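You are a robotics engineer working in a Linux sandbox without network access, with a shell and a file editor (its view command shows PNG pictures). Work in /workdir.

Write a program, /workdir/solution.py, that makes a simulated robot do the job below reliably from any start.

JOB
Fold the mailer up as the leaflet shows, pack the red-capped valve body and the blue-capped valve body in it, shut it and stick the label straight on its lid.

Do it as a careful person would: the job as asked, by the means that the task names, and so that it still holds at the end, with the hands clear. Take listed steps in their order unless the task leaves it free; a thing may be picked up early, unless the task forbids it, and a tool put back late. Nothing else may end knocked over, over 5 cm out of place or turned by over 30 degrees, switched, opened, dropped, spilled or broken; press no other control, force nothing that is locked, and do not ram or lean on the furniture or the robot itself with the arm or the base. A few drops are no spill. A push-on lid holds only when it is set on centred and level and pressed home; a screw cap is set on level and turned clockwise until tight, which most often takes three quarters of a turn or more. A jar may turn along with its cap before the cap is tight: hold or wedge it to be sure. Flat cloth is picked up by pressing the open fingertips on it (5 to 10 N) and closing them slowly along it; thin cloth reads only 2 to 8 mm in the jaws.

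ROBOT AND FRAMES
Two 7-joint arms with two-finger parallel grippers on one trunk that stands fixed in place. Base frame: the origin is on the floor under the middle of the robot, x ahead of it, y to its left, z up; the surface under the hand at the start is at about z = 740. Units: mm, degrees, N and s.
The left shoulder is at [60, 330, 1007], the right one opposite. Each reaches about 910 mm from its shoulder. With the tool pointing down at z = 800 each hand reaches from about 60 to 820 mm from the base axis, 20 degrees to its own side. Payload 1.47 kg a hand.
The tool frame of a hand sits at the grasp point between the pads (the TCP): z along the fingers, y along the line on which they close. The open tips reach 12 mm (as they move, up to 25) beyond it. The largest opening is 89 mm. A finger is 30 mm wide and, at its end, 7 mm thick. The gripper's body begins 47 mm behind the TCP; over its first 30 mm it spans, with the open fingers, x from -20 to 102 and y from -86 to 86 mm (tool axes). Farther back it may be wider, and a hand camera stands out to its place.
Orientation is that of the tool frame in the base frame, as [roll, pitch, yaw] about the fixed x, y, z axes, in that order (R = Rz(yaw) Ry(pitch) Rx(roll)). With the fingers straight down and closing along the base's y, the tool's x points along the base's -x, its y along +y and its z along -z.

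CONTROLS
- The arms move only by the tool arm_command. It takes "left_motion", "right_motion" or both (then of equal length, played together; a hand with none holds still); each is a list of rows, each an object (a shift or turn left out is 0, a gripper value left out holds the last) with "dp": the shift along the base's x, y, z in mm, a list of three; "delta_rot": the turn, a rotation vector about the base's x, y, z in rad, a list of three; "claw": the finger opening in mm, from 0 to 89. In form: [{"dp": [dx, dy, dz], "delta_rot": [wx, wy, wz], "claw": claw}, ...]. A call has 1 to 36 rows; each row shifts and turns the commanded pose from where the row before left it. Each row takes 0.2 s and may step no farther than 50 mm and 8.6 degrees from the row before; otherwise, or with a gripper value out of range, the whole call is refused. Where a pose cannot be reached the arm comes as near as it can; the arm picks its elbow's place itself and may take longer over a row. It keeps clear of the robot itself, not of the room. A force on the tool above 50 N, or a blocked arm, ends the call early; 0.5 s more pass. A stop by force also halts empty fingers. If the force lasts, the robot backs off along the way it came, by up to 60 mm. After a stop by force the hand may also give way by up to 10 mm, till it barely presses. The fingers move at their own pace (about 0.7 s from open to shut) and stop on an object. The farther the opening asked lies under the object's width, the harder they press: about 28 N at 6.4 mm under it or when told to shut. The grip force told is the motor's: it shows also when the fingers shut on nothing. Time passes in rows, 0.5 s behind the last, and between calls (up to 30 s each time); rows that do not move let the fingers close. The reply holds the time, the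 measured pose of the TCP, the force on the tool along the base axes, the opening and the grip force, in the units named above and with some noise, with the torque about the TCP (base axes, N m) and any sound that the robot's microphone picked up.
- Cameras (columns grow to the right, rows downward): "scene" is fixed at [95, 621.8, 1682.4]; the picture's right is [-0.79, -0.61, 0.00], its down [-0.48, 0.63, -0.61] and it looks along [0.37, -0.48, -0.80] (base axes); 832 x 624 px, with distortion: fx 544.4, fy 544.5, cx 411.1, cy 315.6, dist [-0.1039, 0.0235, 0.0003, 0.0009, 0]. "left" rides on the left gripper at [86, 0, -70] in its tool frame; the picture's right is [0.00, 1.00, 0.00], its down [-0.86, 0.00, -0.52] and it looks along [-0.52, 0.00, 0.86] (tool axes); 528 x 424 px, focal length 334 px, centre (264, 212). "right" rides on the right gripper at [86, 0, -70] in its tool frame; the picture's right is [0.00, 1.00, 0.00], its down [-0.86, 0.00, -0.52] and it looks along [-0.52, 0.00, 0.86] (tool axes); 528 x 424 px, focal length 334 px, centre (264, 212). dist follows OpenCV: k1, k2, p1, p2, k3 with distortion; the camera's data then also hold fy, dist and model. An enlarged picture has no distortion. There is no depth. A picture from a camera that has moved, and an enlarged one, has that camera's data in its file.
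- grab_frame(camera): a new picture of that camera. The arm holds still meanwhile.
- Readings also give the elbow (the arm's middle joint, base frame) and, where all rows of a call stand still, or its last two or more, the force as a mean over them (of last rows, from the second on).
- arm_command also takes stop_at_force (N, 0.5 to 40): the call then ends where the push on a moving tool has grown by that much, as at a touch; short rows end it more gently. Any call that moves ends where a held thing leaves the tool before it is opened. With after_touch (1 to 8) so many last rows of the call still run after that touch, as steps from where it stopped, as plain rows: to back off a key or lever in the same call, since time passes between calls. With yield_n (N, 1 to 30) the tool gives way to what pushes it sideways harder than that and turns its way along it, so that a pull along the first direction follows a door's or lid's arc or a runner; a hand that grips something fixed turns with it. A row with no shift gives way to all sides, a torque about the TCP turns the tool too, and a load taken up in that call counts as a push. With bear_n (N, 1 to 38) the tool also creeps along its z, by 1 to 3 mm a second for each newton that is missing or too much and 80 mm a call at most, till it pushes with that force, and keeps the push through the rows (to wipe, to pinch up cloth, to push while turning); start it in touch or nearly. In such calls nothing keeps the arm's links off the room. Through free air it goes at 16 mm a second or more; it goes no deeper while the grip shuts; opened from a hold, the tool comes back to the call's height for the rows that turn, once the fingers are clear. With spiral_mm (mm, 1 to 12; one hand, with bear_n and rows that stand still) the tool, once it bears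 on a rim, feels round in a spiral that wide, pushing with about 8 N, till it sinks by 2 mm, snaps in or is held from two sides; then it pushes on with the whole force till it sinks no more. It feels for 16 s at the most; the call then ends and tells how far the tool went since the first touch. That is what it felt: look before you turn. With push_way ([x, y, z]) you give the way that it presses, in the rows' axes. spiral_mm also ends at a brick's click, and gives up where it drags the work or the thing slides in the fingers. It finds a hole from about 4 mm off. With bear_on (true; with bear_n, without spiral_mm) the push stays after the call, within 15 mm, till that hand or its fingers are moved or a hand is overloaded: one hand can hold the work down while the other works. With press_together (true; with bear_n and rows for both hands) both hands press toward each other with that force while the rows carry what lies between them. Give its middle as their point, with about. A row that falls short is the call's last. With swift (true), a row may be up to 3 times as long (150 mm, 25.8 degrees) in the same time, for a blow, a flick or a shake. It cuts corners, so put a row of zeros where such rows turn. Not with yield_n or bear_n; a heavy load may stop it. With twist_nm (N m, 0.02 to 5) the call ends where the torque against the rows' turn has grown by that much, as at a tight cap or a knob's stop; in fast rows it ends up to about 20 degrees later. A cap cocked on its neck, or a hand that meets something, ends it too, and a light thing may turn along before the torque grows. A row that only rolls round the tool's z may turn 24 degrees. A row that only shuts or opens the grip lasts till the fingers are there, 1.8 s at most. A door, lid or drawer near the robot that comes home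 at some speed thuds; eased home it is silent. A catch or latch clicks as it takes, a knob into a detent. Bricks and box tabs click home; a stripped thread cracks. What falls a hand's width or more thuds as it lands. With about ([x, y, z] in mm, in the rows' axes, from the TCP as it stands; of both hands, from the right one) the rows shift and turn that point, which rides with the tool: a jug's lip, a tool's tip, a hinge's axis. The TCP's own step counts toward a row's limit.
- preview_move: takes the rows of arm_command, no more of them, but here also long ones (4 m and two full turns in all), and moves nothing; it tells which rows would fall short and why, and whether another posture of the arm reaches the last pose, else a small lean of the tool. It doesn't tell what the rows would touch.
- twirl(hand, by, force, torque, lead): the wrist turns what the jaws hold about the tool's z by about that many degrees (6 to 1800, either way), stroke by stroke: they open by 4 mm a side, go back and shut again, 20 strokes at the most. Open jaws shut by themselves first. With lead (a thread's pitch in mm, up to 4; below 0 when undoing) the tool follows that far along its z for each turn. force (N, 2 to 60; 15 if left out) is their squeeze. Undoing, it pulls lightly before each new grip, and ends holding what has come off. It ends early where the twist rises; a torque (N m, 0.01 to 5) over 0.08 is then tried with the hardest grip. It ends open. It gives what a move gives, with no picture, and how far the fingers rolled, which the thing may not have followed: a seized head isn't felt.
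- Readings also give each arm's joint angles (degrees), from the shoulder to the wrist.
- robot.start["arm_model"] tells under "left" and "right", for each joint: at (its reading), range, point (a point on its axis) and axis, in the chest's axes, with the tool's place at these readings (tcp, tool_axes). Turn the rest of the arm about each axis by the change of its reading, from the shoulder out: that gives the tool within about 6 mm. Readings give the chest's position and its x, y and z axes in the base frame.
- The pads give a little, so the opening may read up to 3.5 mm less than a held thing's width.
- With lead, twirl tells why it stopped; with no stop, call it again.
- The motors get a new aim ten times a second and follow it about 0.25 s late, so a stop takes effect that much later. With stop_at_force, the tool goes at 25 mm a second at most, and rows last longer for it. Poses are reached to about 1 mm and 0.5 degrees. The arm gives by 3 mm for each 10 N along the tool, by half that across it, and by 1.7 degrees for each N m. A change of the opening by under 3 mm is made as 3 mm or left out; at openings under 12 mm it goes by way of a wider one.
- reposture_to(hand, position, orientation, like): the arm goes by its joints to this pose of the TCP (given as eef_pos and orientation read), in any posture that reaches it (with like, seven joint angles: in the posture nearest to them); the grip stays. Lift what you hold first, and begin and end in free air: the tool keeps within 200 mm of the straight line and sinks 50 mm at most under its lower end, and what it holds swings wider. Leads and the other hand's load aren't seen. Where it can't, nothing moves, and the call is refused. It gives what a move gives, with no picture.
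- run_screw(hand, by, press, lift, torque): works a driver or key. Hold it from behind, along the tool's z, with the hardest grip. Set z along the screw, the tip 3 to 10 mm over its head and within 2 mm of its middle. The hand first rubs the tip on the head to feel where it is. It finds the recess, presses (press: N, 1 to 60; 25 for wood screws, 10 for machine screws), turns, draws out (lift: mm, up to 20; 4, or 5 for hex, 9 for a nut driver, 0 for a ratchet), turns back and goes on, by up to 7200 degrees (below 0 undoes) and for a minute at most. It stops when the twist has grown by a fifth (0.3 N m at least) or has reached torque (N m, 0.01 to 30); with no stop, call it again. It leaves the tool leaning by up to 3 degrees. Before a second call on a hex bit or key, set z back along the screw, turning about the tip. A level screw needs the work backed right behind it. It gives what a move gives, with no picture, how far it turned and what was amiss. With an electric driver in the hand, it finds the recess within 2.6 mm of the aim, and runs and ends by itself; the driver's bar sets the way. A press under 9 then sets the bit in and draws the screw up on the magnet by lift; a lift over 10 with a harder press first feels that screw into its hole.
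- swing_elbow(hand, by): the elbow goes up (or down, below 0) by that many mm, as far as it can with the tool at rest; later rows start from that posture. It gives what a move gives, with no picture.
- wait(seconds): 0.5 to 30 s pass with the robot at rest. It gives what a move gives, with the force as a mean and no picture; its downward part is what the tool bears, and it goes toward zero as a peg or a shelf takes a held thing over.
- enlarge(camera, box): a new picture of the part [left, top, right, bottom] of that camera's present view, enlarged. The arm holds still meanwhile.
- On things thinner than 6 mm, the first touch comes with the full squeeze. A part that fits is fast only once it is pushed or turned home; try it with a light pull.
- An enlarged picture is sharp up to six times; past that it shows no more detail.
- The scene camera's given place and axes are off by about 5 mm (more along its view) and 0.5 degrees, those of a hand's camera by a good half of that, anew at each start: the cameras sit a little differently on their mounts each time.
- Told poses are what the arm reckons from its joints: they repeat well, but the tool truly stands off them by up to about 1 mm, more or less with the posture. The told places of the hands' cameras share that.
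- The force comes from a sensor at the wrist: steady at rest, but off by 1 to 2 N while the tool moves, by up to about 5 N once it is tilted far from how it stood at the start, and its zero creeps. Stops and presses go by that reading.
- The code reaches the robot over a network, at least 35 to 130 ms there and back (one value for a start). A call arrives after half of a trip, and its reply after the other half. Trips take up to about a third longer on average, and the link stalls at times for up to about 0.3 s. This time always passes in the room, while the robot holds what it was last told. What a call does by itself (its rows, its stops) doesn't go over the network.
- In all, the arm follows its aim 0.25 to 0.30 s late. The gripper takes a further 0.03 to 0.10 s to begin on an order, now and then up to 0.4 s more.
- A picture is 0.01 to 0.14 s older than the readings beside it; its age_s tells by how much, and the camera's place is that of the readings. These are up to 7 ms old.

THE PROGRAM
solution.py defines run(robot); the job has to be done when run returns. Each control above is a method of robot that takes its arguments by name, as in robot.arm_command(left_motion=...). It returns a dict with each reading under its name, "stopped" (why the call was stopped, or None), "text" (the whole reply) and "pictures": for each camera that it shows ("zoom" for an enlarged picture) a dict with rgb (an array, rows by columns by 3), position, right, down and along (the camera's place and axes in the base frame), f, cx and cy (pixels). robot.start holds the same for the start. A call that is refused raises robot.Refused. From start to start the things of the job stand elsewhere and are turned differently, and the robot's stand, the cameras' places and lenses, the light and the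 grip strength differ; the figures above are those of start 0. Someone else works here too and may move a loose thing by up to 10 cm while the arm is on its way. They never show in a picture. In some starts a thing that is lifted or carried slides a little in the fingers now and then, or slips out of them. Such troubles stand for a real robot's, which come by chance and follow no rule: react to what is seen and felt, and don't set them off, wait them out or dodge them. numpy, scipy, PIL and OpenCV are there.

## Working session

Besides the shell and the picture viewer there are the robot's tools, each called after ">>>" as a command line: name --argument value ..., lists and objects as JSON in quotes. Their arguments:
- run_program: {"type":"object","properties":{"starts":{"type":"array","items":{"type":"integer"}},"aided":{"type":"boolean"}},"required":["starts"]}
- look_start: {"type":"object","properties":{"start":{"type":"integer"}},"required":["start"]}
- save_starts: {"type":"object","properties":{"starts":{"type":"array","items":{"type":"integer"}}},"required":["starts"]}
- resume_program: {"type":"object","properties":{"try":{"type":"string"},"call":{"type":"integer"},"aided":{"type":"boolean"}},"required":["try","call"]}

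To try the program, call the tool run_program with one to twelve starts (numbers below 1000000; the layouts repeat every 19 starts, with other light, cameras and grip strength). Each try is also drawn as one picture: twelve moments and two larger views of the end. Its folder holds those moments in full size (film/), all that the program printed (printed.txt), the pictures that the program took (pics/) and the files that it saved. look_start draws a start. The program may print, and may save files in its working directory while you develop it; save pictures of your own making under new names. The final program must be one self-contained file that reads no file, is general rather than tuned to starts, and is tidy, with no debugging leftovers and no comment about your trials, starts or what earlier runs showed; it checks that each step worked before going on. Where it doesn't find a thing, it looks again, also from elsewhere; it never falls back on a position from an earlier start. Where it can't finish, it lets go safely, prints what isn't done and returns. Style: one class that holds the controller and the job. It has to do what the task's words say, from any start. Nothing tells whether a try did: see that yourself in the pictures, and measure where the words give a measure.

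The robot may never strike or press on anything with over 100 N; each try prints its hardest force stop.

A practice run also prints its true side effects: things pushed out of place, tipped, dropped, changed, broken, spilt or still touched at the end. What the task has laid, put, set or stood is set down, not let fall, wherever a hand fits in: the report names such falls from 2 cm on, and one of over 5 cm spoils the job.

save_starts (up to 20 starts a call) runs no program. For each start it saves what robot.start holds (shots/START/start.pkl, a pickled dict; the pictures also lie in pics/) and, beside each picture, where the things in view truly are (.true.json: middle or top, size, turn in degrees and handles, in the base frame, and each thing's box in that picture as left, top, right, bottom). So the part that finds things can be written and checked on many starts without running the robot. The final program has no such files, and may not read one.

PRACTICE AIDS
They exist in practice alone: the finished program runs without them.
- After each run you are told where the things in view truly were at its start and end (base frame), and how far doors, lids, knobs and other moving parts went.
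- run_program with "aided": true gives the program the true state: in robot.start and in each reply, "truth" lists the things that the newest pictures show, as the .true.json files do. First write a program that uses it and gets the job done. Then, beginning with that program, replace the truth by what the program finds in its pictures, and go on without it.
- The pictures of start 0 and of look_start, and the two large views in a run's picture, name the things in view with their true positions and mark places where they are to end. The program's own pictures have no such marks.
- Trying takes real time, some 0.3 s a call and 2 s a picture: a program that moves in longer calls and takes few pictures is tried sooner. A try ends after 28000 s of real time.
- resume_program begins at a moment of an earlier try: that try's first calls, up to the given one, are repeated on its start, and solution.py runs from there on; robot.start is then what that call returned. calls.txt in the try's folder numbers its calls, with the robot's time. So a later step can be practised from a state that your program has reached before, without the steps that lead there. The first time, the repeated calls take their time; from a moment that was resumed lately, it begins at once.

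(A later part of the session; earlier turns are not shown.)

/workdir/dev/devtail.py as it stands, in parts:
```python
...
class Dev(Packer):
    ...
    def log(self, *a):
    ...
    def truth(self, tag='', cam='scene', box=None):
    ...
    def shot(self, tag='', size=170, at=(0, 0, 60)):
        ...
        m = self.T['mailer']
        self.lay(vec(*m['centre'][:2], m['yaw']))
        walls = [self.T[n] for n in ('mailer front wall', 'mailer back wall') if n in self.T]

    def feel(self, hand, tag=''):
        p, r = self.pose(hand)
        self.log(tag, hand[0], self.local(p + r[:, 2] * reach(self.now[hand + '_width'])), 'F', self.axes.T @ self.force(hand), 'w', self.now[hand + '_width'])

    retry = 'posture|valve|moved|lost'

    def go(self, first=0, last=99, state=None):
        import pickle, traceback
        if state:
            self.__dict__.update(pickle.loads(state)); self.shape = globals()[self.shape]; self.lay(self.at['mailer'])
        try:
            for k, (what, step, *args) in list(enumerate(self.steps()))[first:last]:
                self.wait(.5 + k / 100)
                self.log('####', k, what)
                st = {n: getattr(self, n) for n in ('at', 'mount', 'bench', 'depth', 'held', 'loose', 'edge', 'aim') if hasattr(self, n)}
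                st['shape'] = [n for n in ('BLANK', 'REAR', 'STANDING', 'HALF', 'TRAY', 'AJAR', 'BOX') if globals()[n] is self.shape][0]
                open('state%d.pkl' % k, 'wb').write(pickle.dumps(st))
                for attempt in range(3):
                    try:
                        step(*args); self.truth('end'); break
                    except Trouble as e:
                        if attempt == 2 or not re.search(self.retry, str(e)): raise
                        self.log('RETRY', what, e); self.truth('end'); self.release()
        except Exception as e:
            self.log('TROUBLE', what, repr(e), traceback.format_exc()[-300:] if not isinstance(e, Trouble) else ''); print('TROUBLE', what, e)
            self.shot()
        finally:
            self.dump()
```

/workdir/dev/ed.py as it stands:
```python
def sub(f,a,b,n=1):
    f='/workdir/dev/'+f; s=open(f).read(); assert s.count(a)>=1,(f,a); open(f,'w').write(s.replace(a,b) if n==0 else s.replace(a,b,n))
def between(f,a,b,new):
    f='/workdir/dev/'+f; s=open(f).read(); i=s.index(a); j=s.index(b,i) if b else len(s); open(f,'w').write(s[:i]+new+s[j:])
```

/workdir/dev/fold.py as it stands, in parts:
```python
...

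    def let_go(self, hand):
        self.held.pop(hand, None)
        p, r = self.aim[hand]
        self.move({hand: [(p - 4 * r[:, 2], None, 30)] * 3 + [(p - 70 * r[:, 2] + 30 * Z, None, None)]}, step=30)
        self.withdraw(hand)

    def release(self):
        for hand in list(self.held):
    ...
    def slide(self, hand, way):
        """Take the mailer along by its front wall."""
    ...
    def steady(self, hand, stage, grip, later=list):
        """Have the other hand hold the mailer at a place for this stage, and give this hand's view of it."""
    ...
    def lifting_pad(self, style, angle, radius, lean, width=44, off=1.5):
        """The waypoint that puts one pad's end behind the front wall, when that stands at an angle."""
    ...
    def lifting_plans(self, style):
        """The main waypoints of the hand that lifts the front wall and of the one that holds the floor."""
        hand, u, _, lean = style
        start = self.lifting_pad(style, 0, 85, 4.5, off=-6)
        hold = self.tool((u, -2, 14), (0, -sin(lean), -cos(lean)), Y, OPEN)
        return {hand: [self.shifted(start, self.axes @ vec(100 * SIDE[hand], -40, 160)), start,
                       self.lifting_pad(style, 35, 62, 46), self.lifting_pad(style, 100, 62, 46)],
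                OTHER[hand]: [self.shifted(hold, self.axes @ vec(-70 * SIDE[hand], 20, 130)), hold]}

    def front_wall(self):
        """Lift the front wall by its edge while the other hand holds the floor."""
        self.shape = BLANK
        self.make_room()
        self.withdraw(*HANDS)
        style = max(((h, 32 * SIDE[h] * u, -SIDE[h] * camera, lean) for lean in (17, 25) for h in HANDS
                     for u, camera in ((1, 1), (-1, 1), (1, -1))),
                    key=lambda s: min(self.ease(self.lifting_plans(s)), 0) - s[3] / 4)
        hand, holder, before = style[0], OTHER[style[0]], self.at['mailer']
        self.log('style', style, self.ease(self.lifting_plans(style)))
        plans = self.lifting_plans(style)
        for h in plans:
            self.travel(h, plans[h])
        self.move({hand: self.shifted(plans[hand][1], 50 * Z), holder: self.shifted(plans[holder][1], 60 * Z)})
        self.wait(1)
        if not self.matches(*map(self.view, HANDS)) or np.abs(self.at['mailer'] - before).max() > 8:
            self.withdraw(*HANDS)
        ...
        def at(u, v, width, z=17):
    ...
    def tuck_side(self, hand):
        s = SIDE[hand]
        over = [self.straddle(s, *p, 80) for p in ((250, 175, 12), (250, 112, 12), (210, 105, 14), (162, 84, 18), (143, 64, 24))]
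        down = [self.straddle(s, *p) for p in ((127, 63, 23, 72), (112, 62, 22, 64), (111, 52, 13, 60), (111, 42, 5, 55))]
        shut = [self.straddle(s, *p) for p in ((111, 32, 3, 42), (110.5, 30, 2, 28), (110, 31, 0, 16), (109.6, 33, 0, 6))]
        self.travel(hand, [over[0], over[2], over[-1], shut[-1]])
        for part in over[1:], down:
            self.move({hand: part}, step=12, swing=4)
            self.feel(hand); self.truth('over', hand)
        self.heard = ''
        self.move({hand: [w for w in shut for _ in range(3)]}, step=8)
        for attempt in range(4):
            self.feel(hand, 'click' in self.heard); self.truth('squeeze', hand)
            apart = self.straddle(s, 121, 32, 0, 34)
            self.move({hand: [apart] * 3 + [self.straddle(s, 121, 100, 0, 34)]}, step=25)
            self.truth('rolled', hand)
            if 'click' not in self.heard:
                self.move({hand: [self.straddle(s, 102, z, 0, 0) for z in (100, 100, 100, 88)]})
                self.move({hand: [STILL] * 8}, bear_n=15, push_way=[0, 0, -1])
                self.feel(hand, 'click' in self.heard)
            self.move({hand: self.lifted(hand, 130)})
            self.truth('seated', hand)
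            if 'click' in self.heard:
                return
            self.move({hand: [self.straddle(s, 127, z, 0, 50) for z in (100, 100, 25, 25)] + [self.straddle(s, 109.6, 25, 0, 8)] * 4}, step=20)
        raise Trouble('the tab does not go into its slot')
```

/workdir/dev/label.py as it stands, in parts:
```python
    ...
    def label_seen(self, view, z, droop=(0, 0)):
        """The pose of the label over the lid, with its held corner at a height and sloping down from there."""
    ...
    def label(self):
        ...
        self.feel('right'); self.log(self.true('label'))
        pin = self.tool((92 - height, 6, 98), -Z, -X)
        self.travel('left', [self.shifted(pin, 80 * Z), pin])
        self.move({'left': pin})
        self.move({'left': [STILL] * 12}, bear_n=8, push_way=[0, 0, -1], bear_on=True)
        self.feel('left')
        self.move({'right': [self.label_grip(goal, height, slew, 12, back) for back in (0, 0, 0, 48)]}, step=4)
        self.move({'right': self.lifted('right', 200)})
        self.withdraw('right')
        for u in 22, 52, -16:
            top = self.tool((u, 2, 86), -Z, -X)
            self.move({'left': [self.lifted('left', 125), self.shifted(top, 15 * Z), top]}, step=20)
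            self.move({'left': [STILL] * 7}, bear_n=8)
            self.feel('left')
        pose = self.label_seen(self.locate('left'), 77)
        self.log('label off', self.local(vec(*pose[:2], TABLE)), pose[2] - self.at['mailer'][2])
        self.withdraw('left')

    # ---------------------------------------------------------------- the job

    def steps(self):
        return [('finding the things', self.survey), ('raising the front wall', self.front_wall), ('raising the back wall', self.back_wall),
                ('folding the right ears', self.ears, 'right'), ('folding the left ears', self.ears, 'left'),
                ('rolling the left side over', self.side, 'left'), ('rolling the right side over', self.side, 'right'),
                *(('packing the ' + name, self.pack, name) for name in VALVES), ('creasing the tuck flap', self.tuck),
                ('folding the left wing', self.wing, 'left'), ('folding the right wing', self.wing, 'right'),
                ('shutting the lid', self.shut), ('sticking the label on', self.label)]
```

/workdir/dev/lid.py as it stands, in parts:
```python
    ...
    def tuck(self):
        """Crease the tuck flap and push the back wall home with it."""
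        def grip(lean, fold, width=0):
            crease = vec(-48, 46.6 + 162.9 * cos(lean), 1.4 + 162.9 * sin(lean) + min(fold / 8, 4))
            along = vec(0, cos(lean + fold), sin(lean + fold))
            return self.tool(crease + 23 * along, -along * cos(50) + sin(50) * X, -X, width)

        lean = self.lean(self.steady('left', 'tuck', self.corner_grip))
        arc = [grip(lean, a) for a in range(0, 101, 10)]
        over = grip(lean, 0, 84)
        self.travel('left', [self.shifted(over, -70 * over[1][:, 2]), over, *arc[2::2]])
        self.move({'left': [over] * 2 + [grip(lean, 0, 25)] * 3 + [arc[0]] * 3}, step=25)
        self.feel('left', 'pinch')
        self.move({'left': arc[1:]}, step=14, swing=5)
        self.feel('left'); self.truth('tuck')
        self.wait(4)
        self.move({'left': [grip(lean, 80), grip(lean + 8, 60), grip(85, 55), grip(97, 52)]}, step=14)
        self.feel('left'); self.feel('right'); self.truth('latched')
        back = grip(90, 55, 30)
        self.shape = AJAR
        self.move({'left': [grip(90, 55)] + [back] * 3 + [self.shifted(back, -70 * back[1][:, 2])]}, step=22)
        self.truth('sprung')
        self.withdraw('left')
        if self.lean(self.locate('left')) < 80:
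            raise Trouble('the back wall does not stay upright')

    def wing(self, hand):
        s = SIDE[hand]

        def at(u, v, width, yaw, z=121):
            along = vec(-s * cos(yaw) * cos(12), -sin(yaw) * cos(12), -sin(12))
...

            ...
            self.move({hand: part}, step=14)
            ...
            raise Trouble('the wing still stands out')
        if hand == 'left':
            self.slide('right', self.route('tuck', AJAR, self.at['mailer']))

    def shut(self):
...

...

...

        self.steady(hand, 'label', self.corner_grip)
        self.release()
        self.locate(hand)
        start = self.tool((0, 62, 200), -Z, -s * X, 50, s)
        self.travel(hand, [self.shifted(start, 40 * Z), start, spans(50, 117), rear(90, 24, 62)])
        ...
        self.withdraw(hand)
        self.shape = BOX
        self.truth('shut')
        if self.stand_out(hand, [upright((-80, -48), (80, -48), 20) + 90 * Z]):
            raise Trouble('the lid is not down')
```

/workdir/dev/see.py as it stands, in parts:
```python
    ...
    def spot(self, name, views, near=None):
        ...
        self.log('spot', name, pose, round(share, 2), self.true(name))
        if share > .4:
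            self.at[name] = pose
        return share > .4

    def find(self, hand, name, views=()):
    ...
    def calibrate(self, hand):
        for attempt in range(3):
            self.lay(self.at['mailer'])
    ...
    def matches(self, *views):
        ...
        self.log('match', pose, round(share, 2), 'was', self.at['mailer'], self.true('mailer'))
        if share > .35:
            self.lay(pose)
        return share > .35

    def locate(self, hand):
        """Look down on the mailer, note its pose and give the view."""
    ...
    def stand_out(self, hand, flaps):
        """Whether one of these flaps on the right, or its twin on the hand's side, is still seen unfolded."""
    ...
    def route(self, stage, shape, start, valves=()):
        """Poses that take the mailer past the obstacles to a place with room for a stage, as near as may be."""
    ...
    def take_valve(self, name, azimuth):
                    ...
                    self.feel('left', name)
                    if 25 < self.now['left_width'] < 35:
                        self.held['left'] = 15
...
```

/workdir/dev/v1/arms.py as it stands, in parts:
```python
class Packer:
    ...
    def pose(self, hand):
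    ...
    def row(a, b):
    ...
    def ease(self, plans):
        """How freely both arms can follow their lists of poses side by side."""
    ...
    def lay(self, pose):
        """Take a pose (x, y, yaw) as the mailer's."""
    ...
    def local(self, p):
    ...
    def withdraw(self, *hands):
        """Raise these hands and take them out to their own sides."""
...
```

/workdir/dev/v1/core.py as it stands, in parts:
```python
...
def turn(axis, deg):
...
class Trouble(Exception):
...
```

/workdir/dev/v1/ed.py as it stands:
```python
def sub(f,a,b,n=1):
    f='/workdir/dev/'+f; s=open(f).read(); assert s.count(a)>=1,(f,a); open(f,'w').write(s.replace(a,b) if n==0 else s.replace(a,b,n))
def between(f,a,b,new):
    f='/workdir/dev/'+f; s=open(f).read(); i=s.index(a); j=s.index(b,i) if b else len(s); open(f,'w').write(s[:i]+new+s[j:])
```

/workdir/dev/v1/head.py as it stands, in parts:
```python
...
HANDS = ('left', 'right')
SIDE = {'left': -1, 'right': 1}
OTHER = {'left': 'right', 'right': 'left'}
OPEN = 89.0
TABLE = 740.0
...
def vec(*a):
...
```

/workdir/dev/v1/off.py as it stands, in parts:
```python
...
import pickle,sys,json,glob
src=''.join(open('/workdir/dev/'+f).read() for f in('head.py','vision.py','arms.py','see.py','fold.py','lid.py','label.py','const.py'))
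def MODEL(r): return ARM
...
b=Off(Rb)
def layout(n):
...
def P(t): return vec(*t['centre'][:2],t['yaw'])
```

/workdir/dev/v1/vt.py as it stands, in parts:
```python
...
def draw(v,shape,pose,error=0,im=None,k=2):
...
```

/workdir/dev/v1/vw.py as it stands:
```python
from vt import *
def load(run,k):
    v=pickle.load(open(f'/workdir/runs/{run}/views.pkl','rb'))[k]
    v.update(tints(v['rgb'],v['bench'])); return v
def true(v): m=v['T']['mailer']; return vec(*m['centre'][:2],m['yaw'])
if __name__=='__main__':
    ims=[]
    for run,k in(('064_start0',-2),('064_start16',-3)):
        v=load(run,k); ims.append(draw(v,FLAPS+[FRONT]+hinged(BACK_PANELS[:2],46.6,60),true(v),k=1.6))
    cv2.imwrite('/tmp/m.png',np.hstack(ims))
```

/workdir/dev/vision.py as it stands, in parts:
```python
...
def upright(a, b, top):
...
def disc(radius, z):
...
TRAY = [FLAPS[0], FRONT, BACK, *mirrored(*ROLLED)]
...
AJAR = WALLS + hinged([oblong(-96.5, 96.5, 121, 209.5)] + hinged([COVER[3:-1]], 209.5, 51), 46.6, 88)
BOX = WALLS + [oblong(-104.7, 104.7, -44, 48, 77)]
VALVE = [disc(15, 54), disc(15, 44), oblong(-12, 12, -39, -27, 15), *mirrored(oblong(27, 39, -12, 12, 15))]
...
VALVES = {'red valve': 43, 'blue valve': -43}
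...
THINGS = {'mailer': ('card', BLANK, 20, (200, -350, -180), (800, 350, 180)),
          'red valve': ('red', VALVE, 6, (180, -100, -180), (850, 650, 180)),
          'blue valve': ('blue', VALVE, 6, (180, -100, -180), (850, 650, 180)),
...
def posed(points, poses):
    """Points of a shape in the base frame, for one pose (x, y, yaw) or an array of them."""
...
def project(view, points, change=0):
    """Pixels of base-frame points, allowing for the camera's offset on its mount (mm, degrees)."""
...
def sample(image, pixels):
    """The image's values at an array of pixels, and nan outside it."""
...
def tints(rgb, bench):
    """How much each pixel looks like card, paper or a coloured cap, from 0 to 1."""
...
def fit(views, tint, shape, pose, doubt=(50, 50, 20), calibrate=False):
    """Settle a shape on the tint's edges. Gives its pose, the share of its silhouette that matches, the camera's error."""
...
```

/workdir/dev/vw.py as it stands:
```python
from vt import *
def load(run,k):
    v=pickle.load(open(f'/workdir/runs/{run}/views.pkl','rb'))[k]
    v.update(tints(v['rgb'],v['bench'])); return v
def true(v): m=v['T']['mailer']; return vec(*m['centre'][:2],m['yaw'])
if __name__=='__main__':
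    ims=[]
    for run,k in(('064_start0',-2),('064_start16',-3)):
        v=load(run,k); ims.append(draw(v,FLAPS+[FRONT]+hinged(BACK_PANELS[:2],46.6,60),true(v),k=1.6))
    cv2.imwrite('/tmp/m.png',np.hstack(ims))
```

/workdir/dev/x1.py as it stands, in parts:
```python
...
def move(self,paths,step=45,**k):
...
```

```bash
cd /workdir/dev && python3 - <<'E'
from ed import *
sub('fold.py',"""                       self.lifting_pad(style, 35, 62, 46), self.lifting_pad(style, 100, 62, 46)],""","""                       self.lifting_pad(style, 0, 92, 46), self.lifting_pad(style, 100, 62, 46)],""")
E
cd ..; cat > /tmp/t.py <<'E'
from off import *
import time
for n in range(19):
    T=layout(n); b.lay(P(T['mailer'])); t=time.time()
    R=[]
    for lean in (17,25):
      for h in HANDS:
        for u,c in ((32,1),(-32,1),(32,-1),(70,1),(70,-1),(-70,1)):
            s=(h,u*SIDE[h],-SIDE[h]*c,lean); e=b.ease(b.lifting_plans(s)); R.append((e,s,b.last[1:]))
    best=max(R,key=lambda r:min(r[0],5)-r[1][3]/4-abs(r[1][1])/20)
    top=max(R,key=lambda r:r[0])
    print(n,b.at['mailer'],round(best[0]),best[1:],'| top',round(top[0]),top[1],round(time.time()-t))
E
dev/g /tmp/t.py; grep style runs/06[67]*/log.txt runs/071*/log.txt | cut -c6-80
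```

```text
0 [433. -18. -91.] 6 (('right', 32, -1, 25), (22, 22, 153)) | top 9 ('right', 70, -1, 25) 5
1 [512.  -7. -84.] 6 (('right', 32, -1, 25), (22, 24, 152)) | top 9 ('right', 70, -1, 25) 5
2 [ 375. -112. -126.] 12 (('left', -32, 1, 17), (13, 22, 164)) | top 19 ('left', 70, 1, 25) 5
3 [ 357.   75. -110.] 7 (('left', 32, 1, 17), (7, 22, 168)) | top 13 ('left', 70, 1, 25) 5
4 [ 360.  -16. -103.] 9 (('left', -32, 1, 17), (17, 22, 158)) | top 17 ('left', -32, 1, 25) 4
5 [356.  68. -89.] 5 (('left', -32, 1, 17), (10, 22, 149)) | top 12 ('left', 32, 1, 25) 4
6 [494. -72. -98.] 6 (('left', -70, 1, 25), (23, 22, 151)) | top 6 ('left', -70, 1, 25) 5
7 [ 497.  -48. -102.] 9 (('left', -32, 1, 25), (23, 22, 157)) | top 11 ('left', -70, 1, 25) 4
8 [ 550.  -41. -106.] 10 (('left', -32, 1, 25), (24, 21, 160)) | top 10 ('left', -32, -1, 25) 5
9 [523. -67. -65.] 12 (('right', 32, -1, 17), (20, 12, 169)) | top 15 ('right', -70, -1, 25) 5
10 [394. 180. -95.] 8 (('left', 70, 1, 17), (8, 22, 157)) | top 8 ('left', 70, 1, 17) 4
11 [ 482.  -99. -107.] 10 (('left', -32, 1, 25), (23, 22, 160)) | top 13 ('left', -70, 1, 25) 4
12 [552.   5. -50.] 14 (('right', 32, -1, 17), (21, 24, 169)) | top 22 ('right', -70, -1, 25) 5
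13 [ 360.  -38. -115.] 13 (('left', -32, 1, 17), (15, 22, 165)) | top 22 ('left', 32, 1, 25) 4
14 [355. -22. -95.] 4 (('left', -32, 1, 17), (18, 22, 147)) | top 16 ('left', -32, 1, 25) 5
15 [ 418.  -15. -107.] 9 (('left', -32, 1, 17), (20, 22, 158)) | top 20 ('left', -32, 1, 25) 5
16 [ 519.   94. -187.] 14 (('left', -32, -1, 17), (22, 20, 169)) | top 21 ('left', -70, -1, 25) 4
17 [456. -32. -99.] 10 (('left', -32, 1, 25), (23, 22, 161)) | top 13 ('left', -70, 1, 25) 4
18 [368. -31. -89.] 4 (('right', 32, -1, 17), (22, 14, 147)) | top 14 ('right', 32, -1, 25) 5
066_start0/log.txt:64 style ('left', -32, 1, 25) 6.168590183709597
066_start1/log.txt:68 style ('right', 32, -1, 25) 5.472317347091874
066_start3/log.txt:65 style ('left', 32, 1, 17) 10.872777725006795
067_start2/log.txt:78 style ('left', -32, 1, 17) 12.144008673551639
067_start3/log.txt:64 style ('left', 32, 1, 17) 10.87566725930135
067_start4/log.txt:67 style ('left', -32, 1, 17) 8.77450336956747
067_start5/log.txt:64 style ('left', -32, 1, 17) 5.486573214537202
071_start10/log.txt:84 style ('right', 32, -1, 25) -4.2006022589504965
071_start11/log.txt:63 style ('left', -32, 1, 17) 0.04342798064513431
071_start6/log.txt:65 style ('left', -32, 1, 25) 2.578548691440389
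071_start7/log.txt:65 style ('left', -32, 1, 17) -0.6171796015793092
071_start8/log.txt:54 style ('left', -32, 1, 17) 0.6547000469437876
071_start9/log.txt:65 style ('right', 32, -1, 17) 14.480799020435128
```

```bash
cd /workdir && grep -l -E 'Carrying|lost|slip' runs/*/printed.txt runs/*/log.txt 2>/dev/null | head; grep -h -E 'Carrying|lost' runs/*/printed.txt runs/*/log.txt 2>/dev/null | cut -c1-150 | head; for d in runs/071_start{6,7,9}; do awk '$2=="####"{k=$3} /heard/{printf "%s:%s ", k, $0} END{print ""}' $d/log.txt; done; grep -E 'packed' runs/0[67]*/log.txt | cut -c6-70 | head -40
```

```text
runs/065_start0/printed.txt
runs/065_start12/printed.txt
Carrying the red valve: maximum recursion depth exceeded.
Carrying the red valve: maximum recursion depth exceeded.
5:303 heard: click 6:365 heard: click 
5:299 heard: click 6:363 heard: click 
5:304 heard: click 6:379 heard: click 
066_start0/log.txt:390 packed [40.1 -6. -740. ] -0.43176853294585
066_start0/log.txt:417 packed [-43.6 -4.7 -740. ] 0.0337476794766
066_start1/log.txt:408 packed [38.4 -5.4 -740. ] 0.24434459120851
066_start1/log.txt:438 packed [-43.1 -3.7 -740. ] -0.341922631103
066_start3/log.txt:393 packed [41.8 16.7 -740. ] -0.0199251029572
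066_start3/log.txt:420 packed [-45.8 16.3 -740. ] 0.3615547785058
067_start2/log.txt:408 packed [43.4 -4.1 -740. ] -0.5247174322453
067_start2/log.txt:433 packed [-47.1 16.7 -740. ] -0.110150651128
067_start3/log.txt:402 packed [41. 18.4 -740. ] 0.220967849312643
067_start3/log.txt:430 packed [-45.8 17.1 -740. ] 0.5078013070133
067_start5/log.txt:391 packed [40.7 19.6 -740. ] -0.9201572659227
067_start5/log.txt:416 packed [-47.7 -10. -740. ] 0.2359213846156
071_start11/log.txt:390 packed [41. -6. -740.] 0.1685749850315403
071_start11/log.txt:418 packed [-48.3 15. -740. ] -0.302576892856
071_start6/log.txt:411 packed [42.2 -6.3 -740. ] 6.01225933241875
071_start6/log.txt:438 packed [-45.6 15.6 -740. ] 0.6861228353546
071_start7/log.txt:397 packed [44.1 20.4 -740. ] 0.17632265518120
071_start7/log.txt:426 packed [-43. 18.5 -740. ] 0.10417388904119
071_start8/log.txt:392 packed [38.7 -5.3 -740. ] 0.37068562037541
071_start8/log.txt:423 packed [-47.3 14.8 -740. ] 0.1223882383705
071_start9/log.txt:413 packed [41.5 19.4 -740. ] -0.2560865932988
071_start9/log.txt:439 packed [-43.9 -5.9 -740. ] 0.3453948150058
```

```bash
cd /workdir && for s in 0 12; do grep -v 'left the tool' runs/065_start$s/log.txt | awk '$2=="####"{k=$3} k==1||k==7' | cut -c1-120 | head -22; done; dev/ps 6 7 7 071
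```

```text
45 #### 1 raising the front wall
45 place back wall [355. 0. -100.] room 42.0
45 place sides [430. 38.6 -96. ] room 46.0
45 park red valve [531.8 410. ]
49 spot red valve [490.6 230.3 120.2] 0.64 true [491. 229.2 120. ]
50 spot red valve [490.2 228.6 119.9] 0.45 true [491. 229.2 120. ]
54 red valve l [-248.8 51.3 33.2] F [-0.1 -0. 0.3] w 30.8
58 put l [-431.1 89.6 33.3] F [0.1 0. -2.1] w 30.8
60 spot red valve [532.1 411.8 120. ] 0.61 true [533. 411.2 120. ]
63 style ('left', -32, 1, 25) 6.3682246532077755
76 match [431.6 -17.8 -91.3] 0.76 was [433.9 -19.1 -91.1] true [433. -18. -91.]
79 r [-29.8 -4.1 7.4] F [3. 0.4 37.3] w 89.1
83 level True -5.8
86 edge l [-31.1 -97.4 1.7] F [-2.2 -10.1 9. ] w 46.0
87 10 l [-31.4 -96. 14.7] F [0.3 -15.8 -0.3] w 46.4
87 2.183177715730892
89 21 l [-31.6 -92.5 30.1] F [0.1 -17.5 0.3] w 47.3
89 3.133100250587348
91 32 l [-31.6 -87.2 46.8] F [-2.9 -18.5 4.2] w 47.3
91 2.497767929893558
97 scoop l [-32. -92.3 21.6] F [-0.8 -2.3 -2.8] w 44.0
114 match [428.7 -17.5 -91.4] 0.78 was [431.6 -17.8 -91.3] true [429. -19. -91.]
50 #### 1 raising the front wall
50 place back wall [430. 64. -87.] room 46.0
50 route [0. 0. 9.2] room 20.0
50 place sides [430. 109.3 -87. ] room 45.0
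50 park blue valve [600.8 380. ]
53 spot blue valve [415.4 275.7 12.5] 0.79 true [414.4 274.2 13. ]
55 spot blue valve [415.1 274.1 13.1] 0.6 true [414.4 274.2 13. ]
58 blue valve l [-294.6 67.9 33.6] F [-0.6 0.4 0.1] w 30.7
62 put l [-257.2 277.9 33.5] F [-0. 0.3 -2.4] w 30.7
65 spot blue valve [600.9 381.6 12.8] 0.8 true [600.4 380.2 13. ]
65 park red valve [710.1 340. ]
70 spot red valve [650.2 274. 125. ] 0.67 true [650.6 272.4 125. ]
72 spot red valve [649.8 272.6 124.6] 0.5 true [650.6 272.4 125. ]
75 red valve l [-142.5 246.7 33.8] F [-0. 0.1 0.2] w 30.7
78 put l [-155.3 336.4 33.7] F [0. 0.4 -2.1] w 30.7
80 spot red valve [710.3 341.6 125. ] 0.64 true [710.6 340.4 125. ]
84 style ('right', 32, -1, 17) 14.48078852332577
98 match [552.5 3.6 -50.3] 0.73 was [552.3 5.1 -50. ] true [552. 5. -50.]
102 l [29.2 -3.3 6.8] F [-3.8 1.5 34.6] w 89.6
105 level True -5.2
108 edge r [33.2 -96.6 1.7] F [0.2 -10.1 7.2] w 46.5
110 10 r [33.2 -95.8 11.7] F [0.8 -14.1 -0.1] w 47.1
367 #### 7 packing the red valve
379 match [432.4 -64.1 -91.6] 0.56 was [434.6 -67.6 -91.3] true [433. -65. -92.]
385 spot red valve [648.8 308. -168. ] 0.91 true [649.4 307.8 -168. ]
387 spot red valve [649. 306.7 -168.3] 0.62 true [649.4 307.8 -168. ]
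389 red valve l [-376.7 206.5 34.2] F [0.2 0.4 0.4] w 30.4
399 put l [43.3 -7.4 37.2] F [-0.1 0.1 -2.4] w 30.4
402 spot red valve [436.4 -108.3 144.6] 0.15 true [425.5 -107.8 89. ]
408 spot red valve [425.3 -67.7 90.3] 0.24 true [425.5 -107.8 89. ]
411 spot red valve [425. -106.2 82.4] 0.51 true [425.5 -107.8 89. ]
411 packed [42.2 -6.3 -740. ] 6.0122593324187505
411 end 433,-65,741/-92/0 lwt=81 riw=99 rwt=80
```

```bash
cd /workdir && cat > /tmp/t.py <<'E'
from vw import *
V=pickle.load(open('/workdir/runs/071_start6/views.pkl','rb'))
ims=[];row=[]
for v in V:
    if 400<v['t']<412:
        v.update(tints(v['rgb'],v['bench'])); t=v['T']['red-capped valve body']; p=vec(*t['centre'][:2],t['yaw']); p[:2]+=11.5*turn(Z,p[2])[:2,1]
        c=project(v,posed(vec((0,0,30)),p))[0].astype(int); x,y=np.clip(c[0]-90,0,348),np.clip(c[1]-90,0,244)
        im=draw(v,VALVE,p,k=3)[3*y:3*y+540,3*x:3*x+540]; ims.append(cv2.convertScaleAbs(im,alpha=1.4))
        row.append(cv2.cvtColor(cv2.resize((v['red']*255).astype('u1'),None,fx=3,fy=3),cv2.COLOR_GRAY2BGR)[3*y:3*y+540,3*x:3*x+540])
cv2.imwrite('/tmp/m.png',np.vstack([np.hstack(ims),np.hstack(row)]))
E
dev/g /tmp/t.py; grep -E 'spot (red|blue)' runs/06[67]*/log.txt runs/071*/log.txt | awk '{for(i=1;i<=NF;i++) if($i=="true") print $(i-1)}' | sort -n | tr '\n' ' '
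```

```text
0.15 0.24 0.45 0.47 0.48 0.49 0.51 0.52 0.52 0.55 0.55 0.56 0.56 0.56 0.56 0.57 0.57 0.57 0.57 0.57 0.58 0.58 0.59 0.59 0.59 0.6 0.6 0.6 0.6 0.6 0.6 0.6 0.61 0.62 0.62 0.62 0.62 0.62 0.63 0.64 0.65 0.65 0.65 0.66 0.66 0.66 0.66 0.67 0.67 0.67 0.68 0.68 0.68 0.69 0.69 0.69 0.69 0.69 0.7 0.7 0.7 0.71 0.71 0.71 0.72 0.72 0.73 0.73 0.73 0.74 0.74 0.74 0.75 0.75 0.75 0.75 0.75 0.75 0.75 0.76 0.76 0.76 0.76 0.76 0.76 0.78 0.78 0.78 0.78 0.78 0.8 0.8 0.81 0.81 0.81 0.81 0.81 0.82 0.82 0.82 0.82 0.82 0.83 0.83 0.84 0.85 0.87 0.87 0.88 0.88 0.89 0.89 0.89 0.91 0.91 0.91 0.91 0.92 0.93 0.93 0.93 0.95 0.95 0.96 0.96 0.96 0.96 0.96 0.96 0.97 0.97 0.97 0.97 0.98 0.99 0.99 0.99 0.99 0.99 1.0 1.0 1.0 
```

View /tmp/m.png

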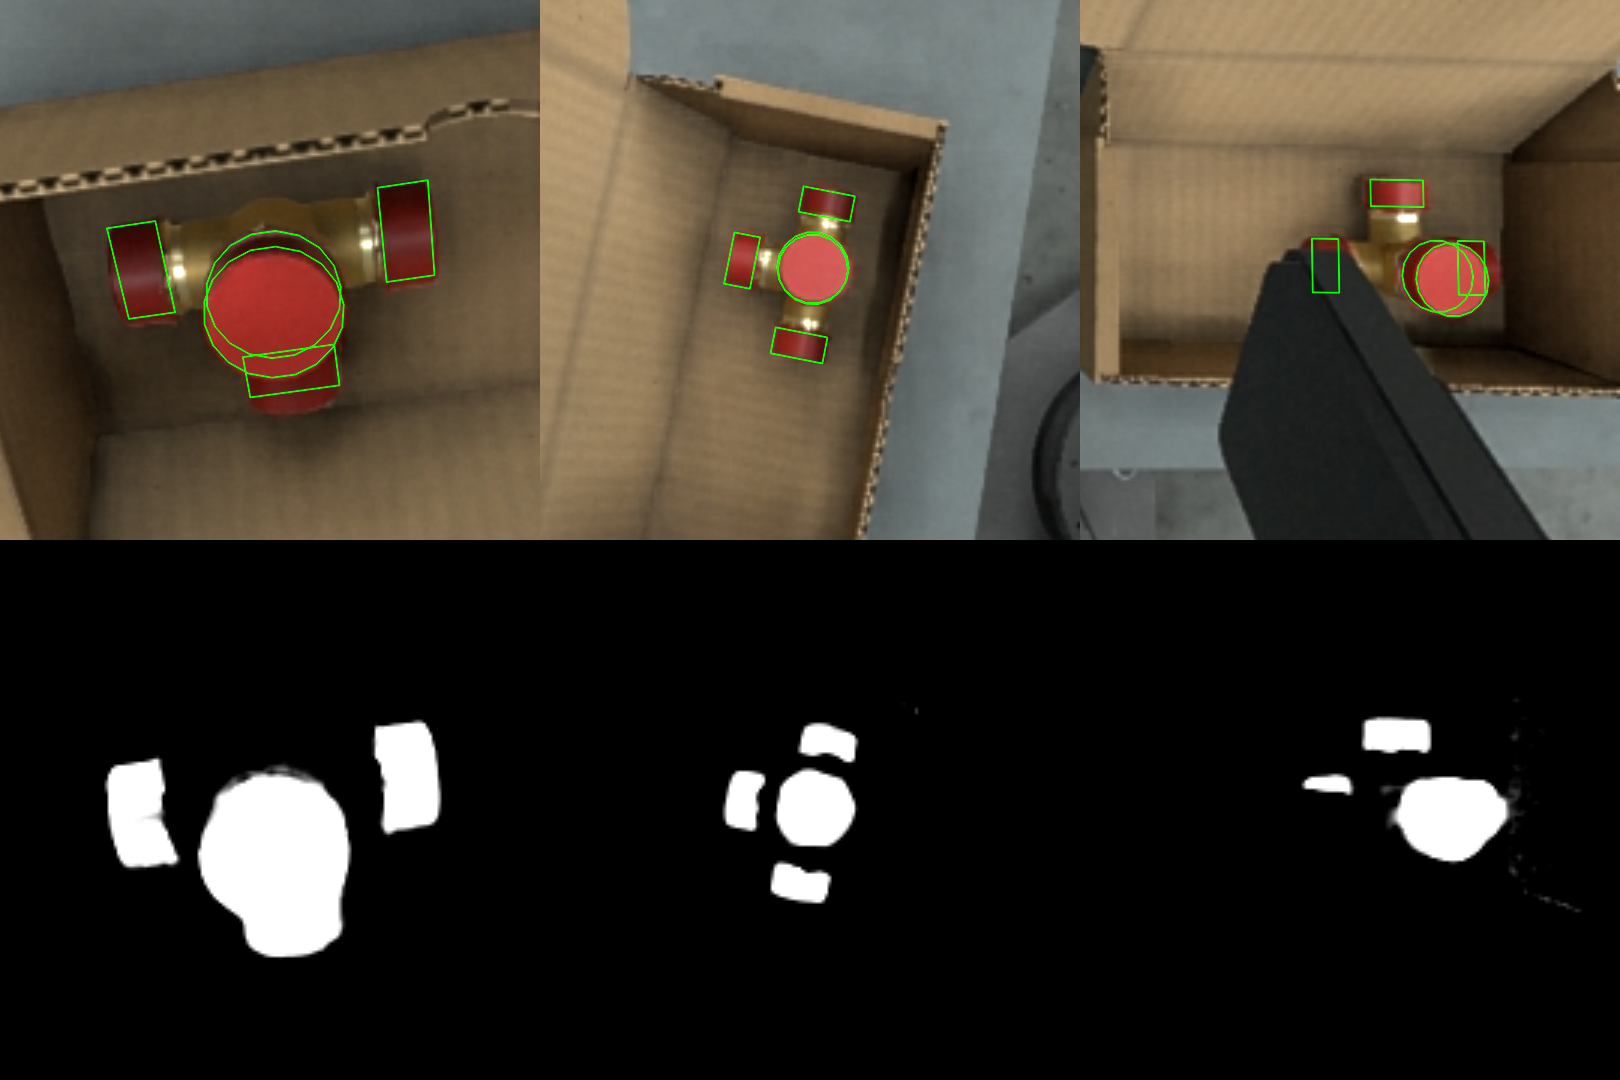

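```bash
cd /workdir && cat > /tmp/t.py <<'E'
from vw import *
import glob,time
def barrel(r,a,b): return [disc(r,a),disc(r,b)]+[vec((-r,0,a),(r,0,a),(r,0,b),(-r,0,b))@turn(Z,t) for t in (0,60,120)]
def valve(R,r,a,b,A,B,z): return [f+z*Z for f in barrel(R,A,B)+[f@turn(Y,90)@turn(Z,t) for t in (0,180,-90) for f in barrel(r,a,b)]]
W=[]
for run in ('071_start6','071_start7','071_start9','067_start2','067_start5','071_start11'):
    for v in pickle.load(open(f'/workdir/runs/{run}/views.pkl','rb')):
        if v['hand']!='left': continue
        for n in ('red','blue'):
            t=v['T'].get(n+'-capped valve body'); p=vec(*t['centre'][:2],t['yaw']); p[:2]+=11.5*turn(Z,p[2])[:2,1]
            c=posed(vec((0,0,30)),p); px=project(v,c)[0]
            if np.linalg.norm(c-v['position'])<330 and 80<px[0]<450 and 60<px[1]<330:
                v.update(tints(v['rgb'],v['bench']))
                if sample(v[n],project(v,posed(vec((0,0,54)),p)))[0]>.9: W.append((v,n,p))
print(len(W)); W=W[::2]
print(valve(15,12.5,27,39,29,39,15)[15][:, :].mean(0))
for name,sh in [('old',VALVE)]+[(a,valve(*a)) for a in ((15,12.5,27,39,29,39,15),(15,12.5,28,39,27,39,15),(15.5,13,28,39,27,39,15),(15.5,12.5,28,39,27,38,15),(15.5,12,28,39,27,39,14))]:
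    t0=time.time(); R=[(fit([v],n,sh,p),p) for v,n,p in W]
    s=np.array([r[0][1] for r in R]); e=np.array([r[0][0]-r[1] for r in R])
    print(name,np.percentile(s,[0,10,50])*100,np.abs(e).mean(0),np.abs(e).max(0),round((time.time()-t0)/len(W),2))
E
dev/g /tmp/t.py
```

```text
67
[ -0. -27.  15.]
old [48.1 53.5 70.2] [1.3 1.1 0.5] [5.4 3.9 1.7] 0.03
(15, 12.5, 27, 39, 29, 39, 15) [47.1 54.1 72.7] [1.4 1.4 0.8] [4.5 3.4 2. ] 0.08
(15, 12.5, 28, 39, 27, 39, 15) [38.  53.5 68.1] [1.3 1.3 0.9] [4.8 3.5 2.6] 0.07
(15.5, 13, 28, 39, 27, 39, 15) [44.4 53.6 68. ] [1.2 1.4 1. ] [4.8 3.7 2.8] 0.07
(15.5, 12.5, 28, 39, 27, 38, 15) [43.  59.2 70.2] [1.2 1.4 0.9] [4.9 3.7 2.5] 0.08
(15.5, 12, 28, 39, 27, 39, 14) [48.5 59.5 70.6] [1.2 1.6 0.8] [5.3 3.8 2.1] 0.08
```

```bash
cd /workdir/dev && python3 - <<'E'
from ed import *
sub('vision.py',"(180, -100, -180), (850, 650, 180))","(180, -250, -180), (850, 650, 180))",0)
sub('see.py',"""        if share > .4:
            self.at[name] = pose
        return share > .4
""","""        if share > .35:
            self.at[name] = pose
        return share > .35
""")
sub('see.py',"if 25 < self.now['left_width'] < 35:","if 22 < self.now['left_width'] < 35:")
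sub('fold.py',"""        style = max(((h, 32 * SIDE[h] * u, -SIDE[h] * camera, lean) for lean in (17, 25) for h in HANDS
                     for u, camera in ((1, 1), (-1, 1), (1, -1))),
                    key=lambda s: min(self.ease(self.lifting_plans(s)), 0) - s[3] / 4)
""","""        style = max(((h, SIDE[h] * u, -SIDE[h] * camera, lean) for lean in (17, 25) for h in HANDS
                     for u, camera in ((32, 1), (-32, 1), (32, -1), (70, 1), (-70, 1), (70, -1))),
                    key=lambda s: min(self.ease(self.lifting_plans(s)), 4) - s[3] / 4 - abs(s[1]) / 15)
""")
sub('fold.py',"""        self.heard = ''
        self.move({hand: [w for w""","""        self.move({hand: [w for w""")
sub('fold.py',"""            if 'click' in self.heard:
                return
""","""            if 'click' in self.heard:
                self.heard = ''
                return
""")
sub('fold.py',"""    def let_go(self, hand):
        self.held.pop(hand, None)
        p, r = self.aim[hand]
        self.move({hand: [(p - 4 * r[:, 2], None, 30)] * 3 + [(p - 70 * r[:, 2] + 30 * Z, None, None)]}, step=30)
        self.withdraw(hand)
""","""    def let_go(self, hand):
        self.held.pop(hand, None)
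        (p, r), width = self.aim[hand], min(self.now[hand + '_width'] + 27, OPEN)
        if p[2] < TABLE + 250:
            self.move({hand: [(p - 4 * r[:, 2], None, width)] * 3 + [(p - 70 * r[:, 2] + 30 * Z, None, None)]}, step=30, roughly=True)
        self.withdraw(hand)
""")
sub('lid.py',"""        self.steady(hand, 'label', self.corner_grip)
        self.release()
        self.locate(hand)
""","""        self.release()
        self.locate(hand)
""")
sub('lid.py',"""        if self.lean(self.locate('left')) < 80:
""","""        if self.lean(self.locate('left')) < 80:
            self.shape = TRAY
""")
sub('lid.py',"""        if hand == 'left':
            self.slide('right', self.route('tuck', AJAR, self.at['mailer']))
""","""        self.slide(OTHER[hand], self.route('tuck' if hand == 'left' else 'label', AJAR, self.at['mailer']))
""")
sub('lid.py',"""        self.shape = BOX
        self.truth('shut')
        if self.stand_out(hand, [upright((-80, -48), (80, -48), 20) + 90 * Z]):
            raise Trouble('the lid is not down')
""","""        self.truth('shut')
        if self.stand_out(hand, [upright((-80, -48), (80, -48), 20) + 90 * Z]):
            raise Trouble('the lid is not down')
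        self.shape = BOX
""")
sub('label.py',"""        self.withdraw('right')
        for u in 22""","""        self.withdraw('right')

    def rub(self):
        \"\"\"Press the label on along its length and see that it lies straight within the lid.\"\"\"
        for u in 22""")
between('label.py',"        pose = self.label_seen(self.locate('left'), 77)",None,"""        pose = self.label_seen(self.locate('left'), 77)
        self.withdraw('left')
        u, v, _ = self.local(vec(*pose[:2], TABLE))
        askew = pose[2] - self.at['mailer'][2]
        self.log('label off', round(u, 1), round(v, 1), round(askew, 1))
        if abs(askew) > 5 or abs(u) > 45 or abs(v - 2) > 9:
            raise Trouble('the label lies %.0f degrees askew and %.0f mm off the middle' % (askew, math.hypot(u, v)))

    # ---------------------------------------------------------------- the job

    def clear(self):
        \"\"\"Take both hands off the work, the one that holds it last.\"\"\"
        hands = sorted(HANDS, key=self.held.__contains__)
        self.held.clear()
        for hand in hands:
            try:
                self.let_go(hand)
            except (Trouble, self.robot.Refused) as trouble:
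                print('Clearing the %s hand: %s.' % (hand, trouble))

    def attempt(self, what, step, *args):
        \"\"\"Do a step, starting it afresh after a trouble; tells whether it got done.\"\"\"
        for _ in range(3):
            try:
                step(*args)
                return True
            except (Trouble, self.robot.Refused) as trouble:
                print('Trouble in %s: %s.' % (what, trouble))
                self.log('RETRY', what, trouble); self.shot()
                self.clear()
        return False

    def steps(self):
        return [('finding the things', self.survey), ('raising the front wall', self.front_wall), ('raising the back wall', self.back_wall),
                ('folding the right ears', self.ears, 'right'), ('folding the left ears', self.ears, 'left'),
                ('rolling the left side over', self.side, 'left'), ('rolling the right side over', self.side, 'right'),
                *(('packing the ' + name, self.pack, name) for name in VALVES), ('creasing the tuck flap', self.tuck),
                ('folding the left wing', self.wing, 'left'), ('folding the right wing', self.wing, 'right'),
                ('shutting the lid', self.shut), ('laying the label on', self.label), ('pressing the label on', self.rub)]
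""")
between('devtail.py',"                for attempt in range(3):","        except Exception","""                if not self.attempt(what, step, *args):
                    self.log('TROUBLE', what); print('NOT DONE', what); break
                self.truth('end')
""")
sub('devtail.py',"    retry = 'posture|valve|moved|lost'\n\n","")
E
cd ..; dev/b e7.py
```

```text
(no output)
```

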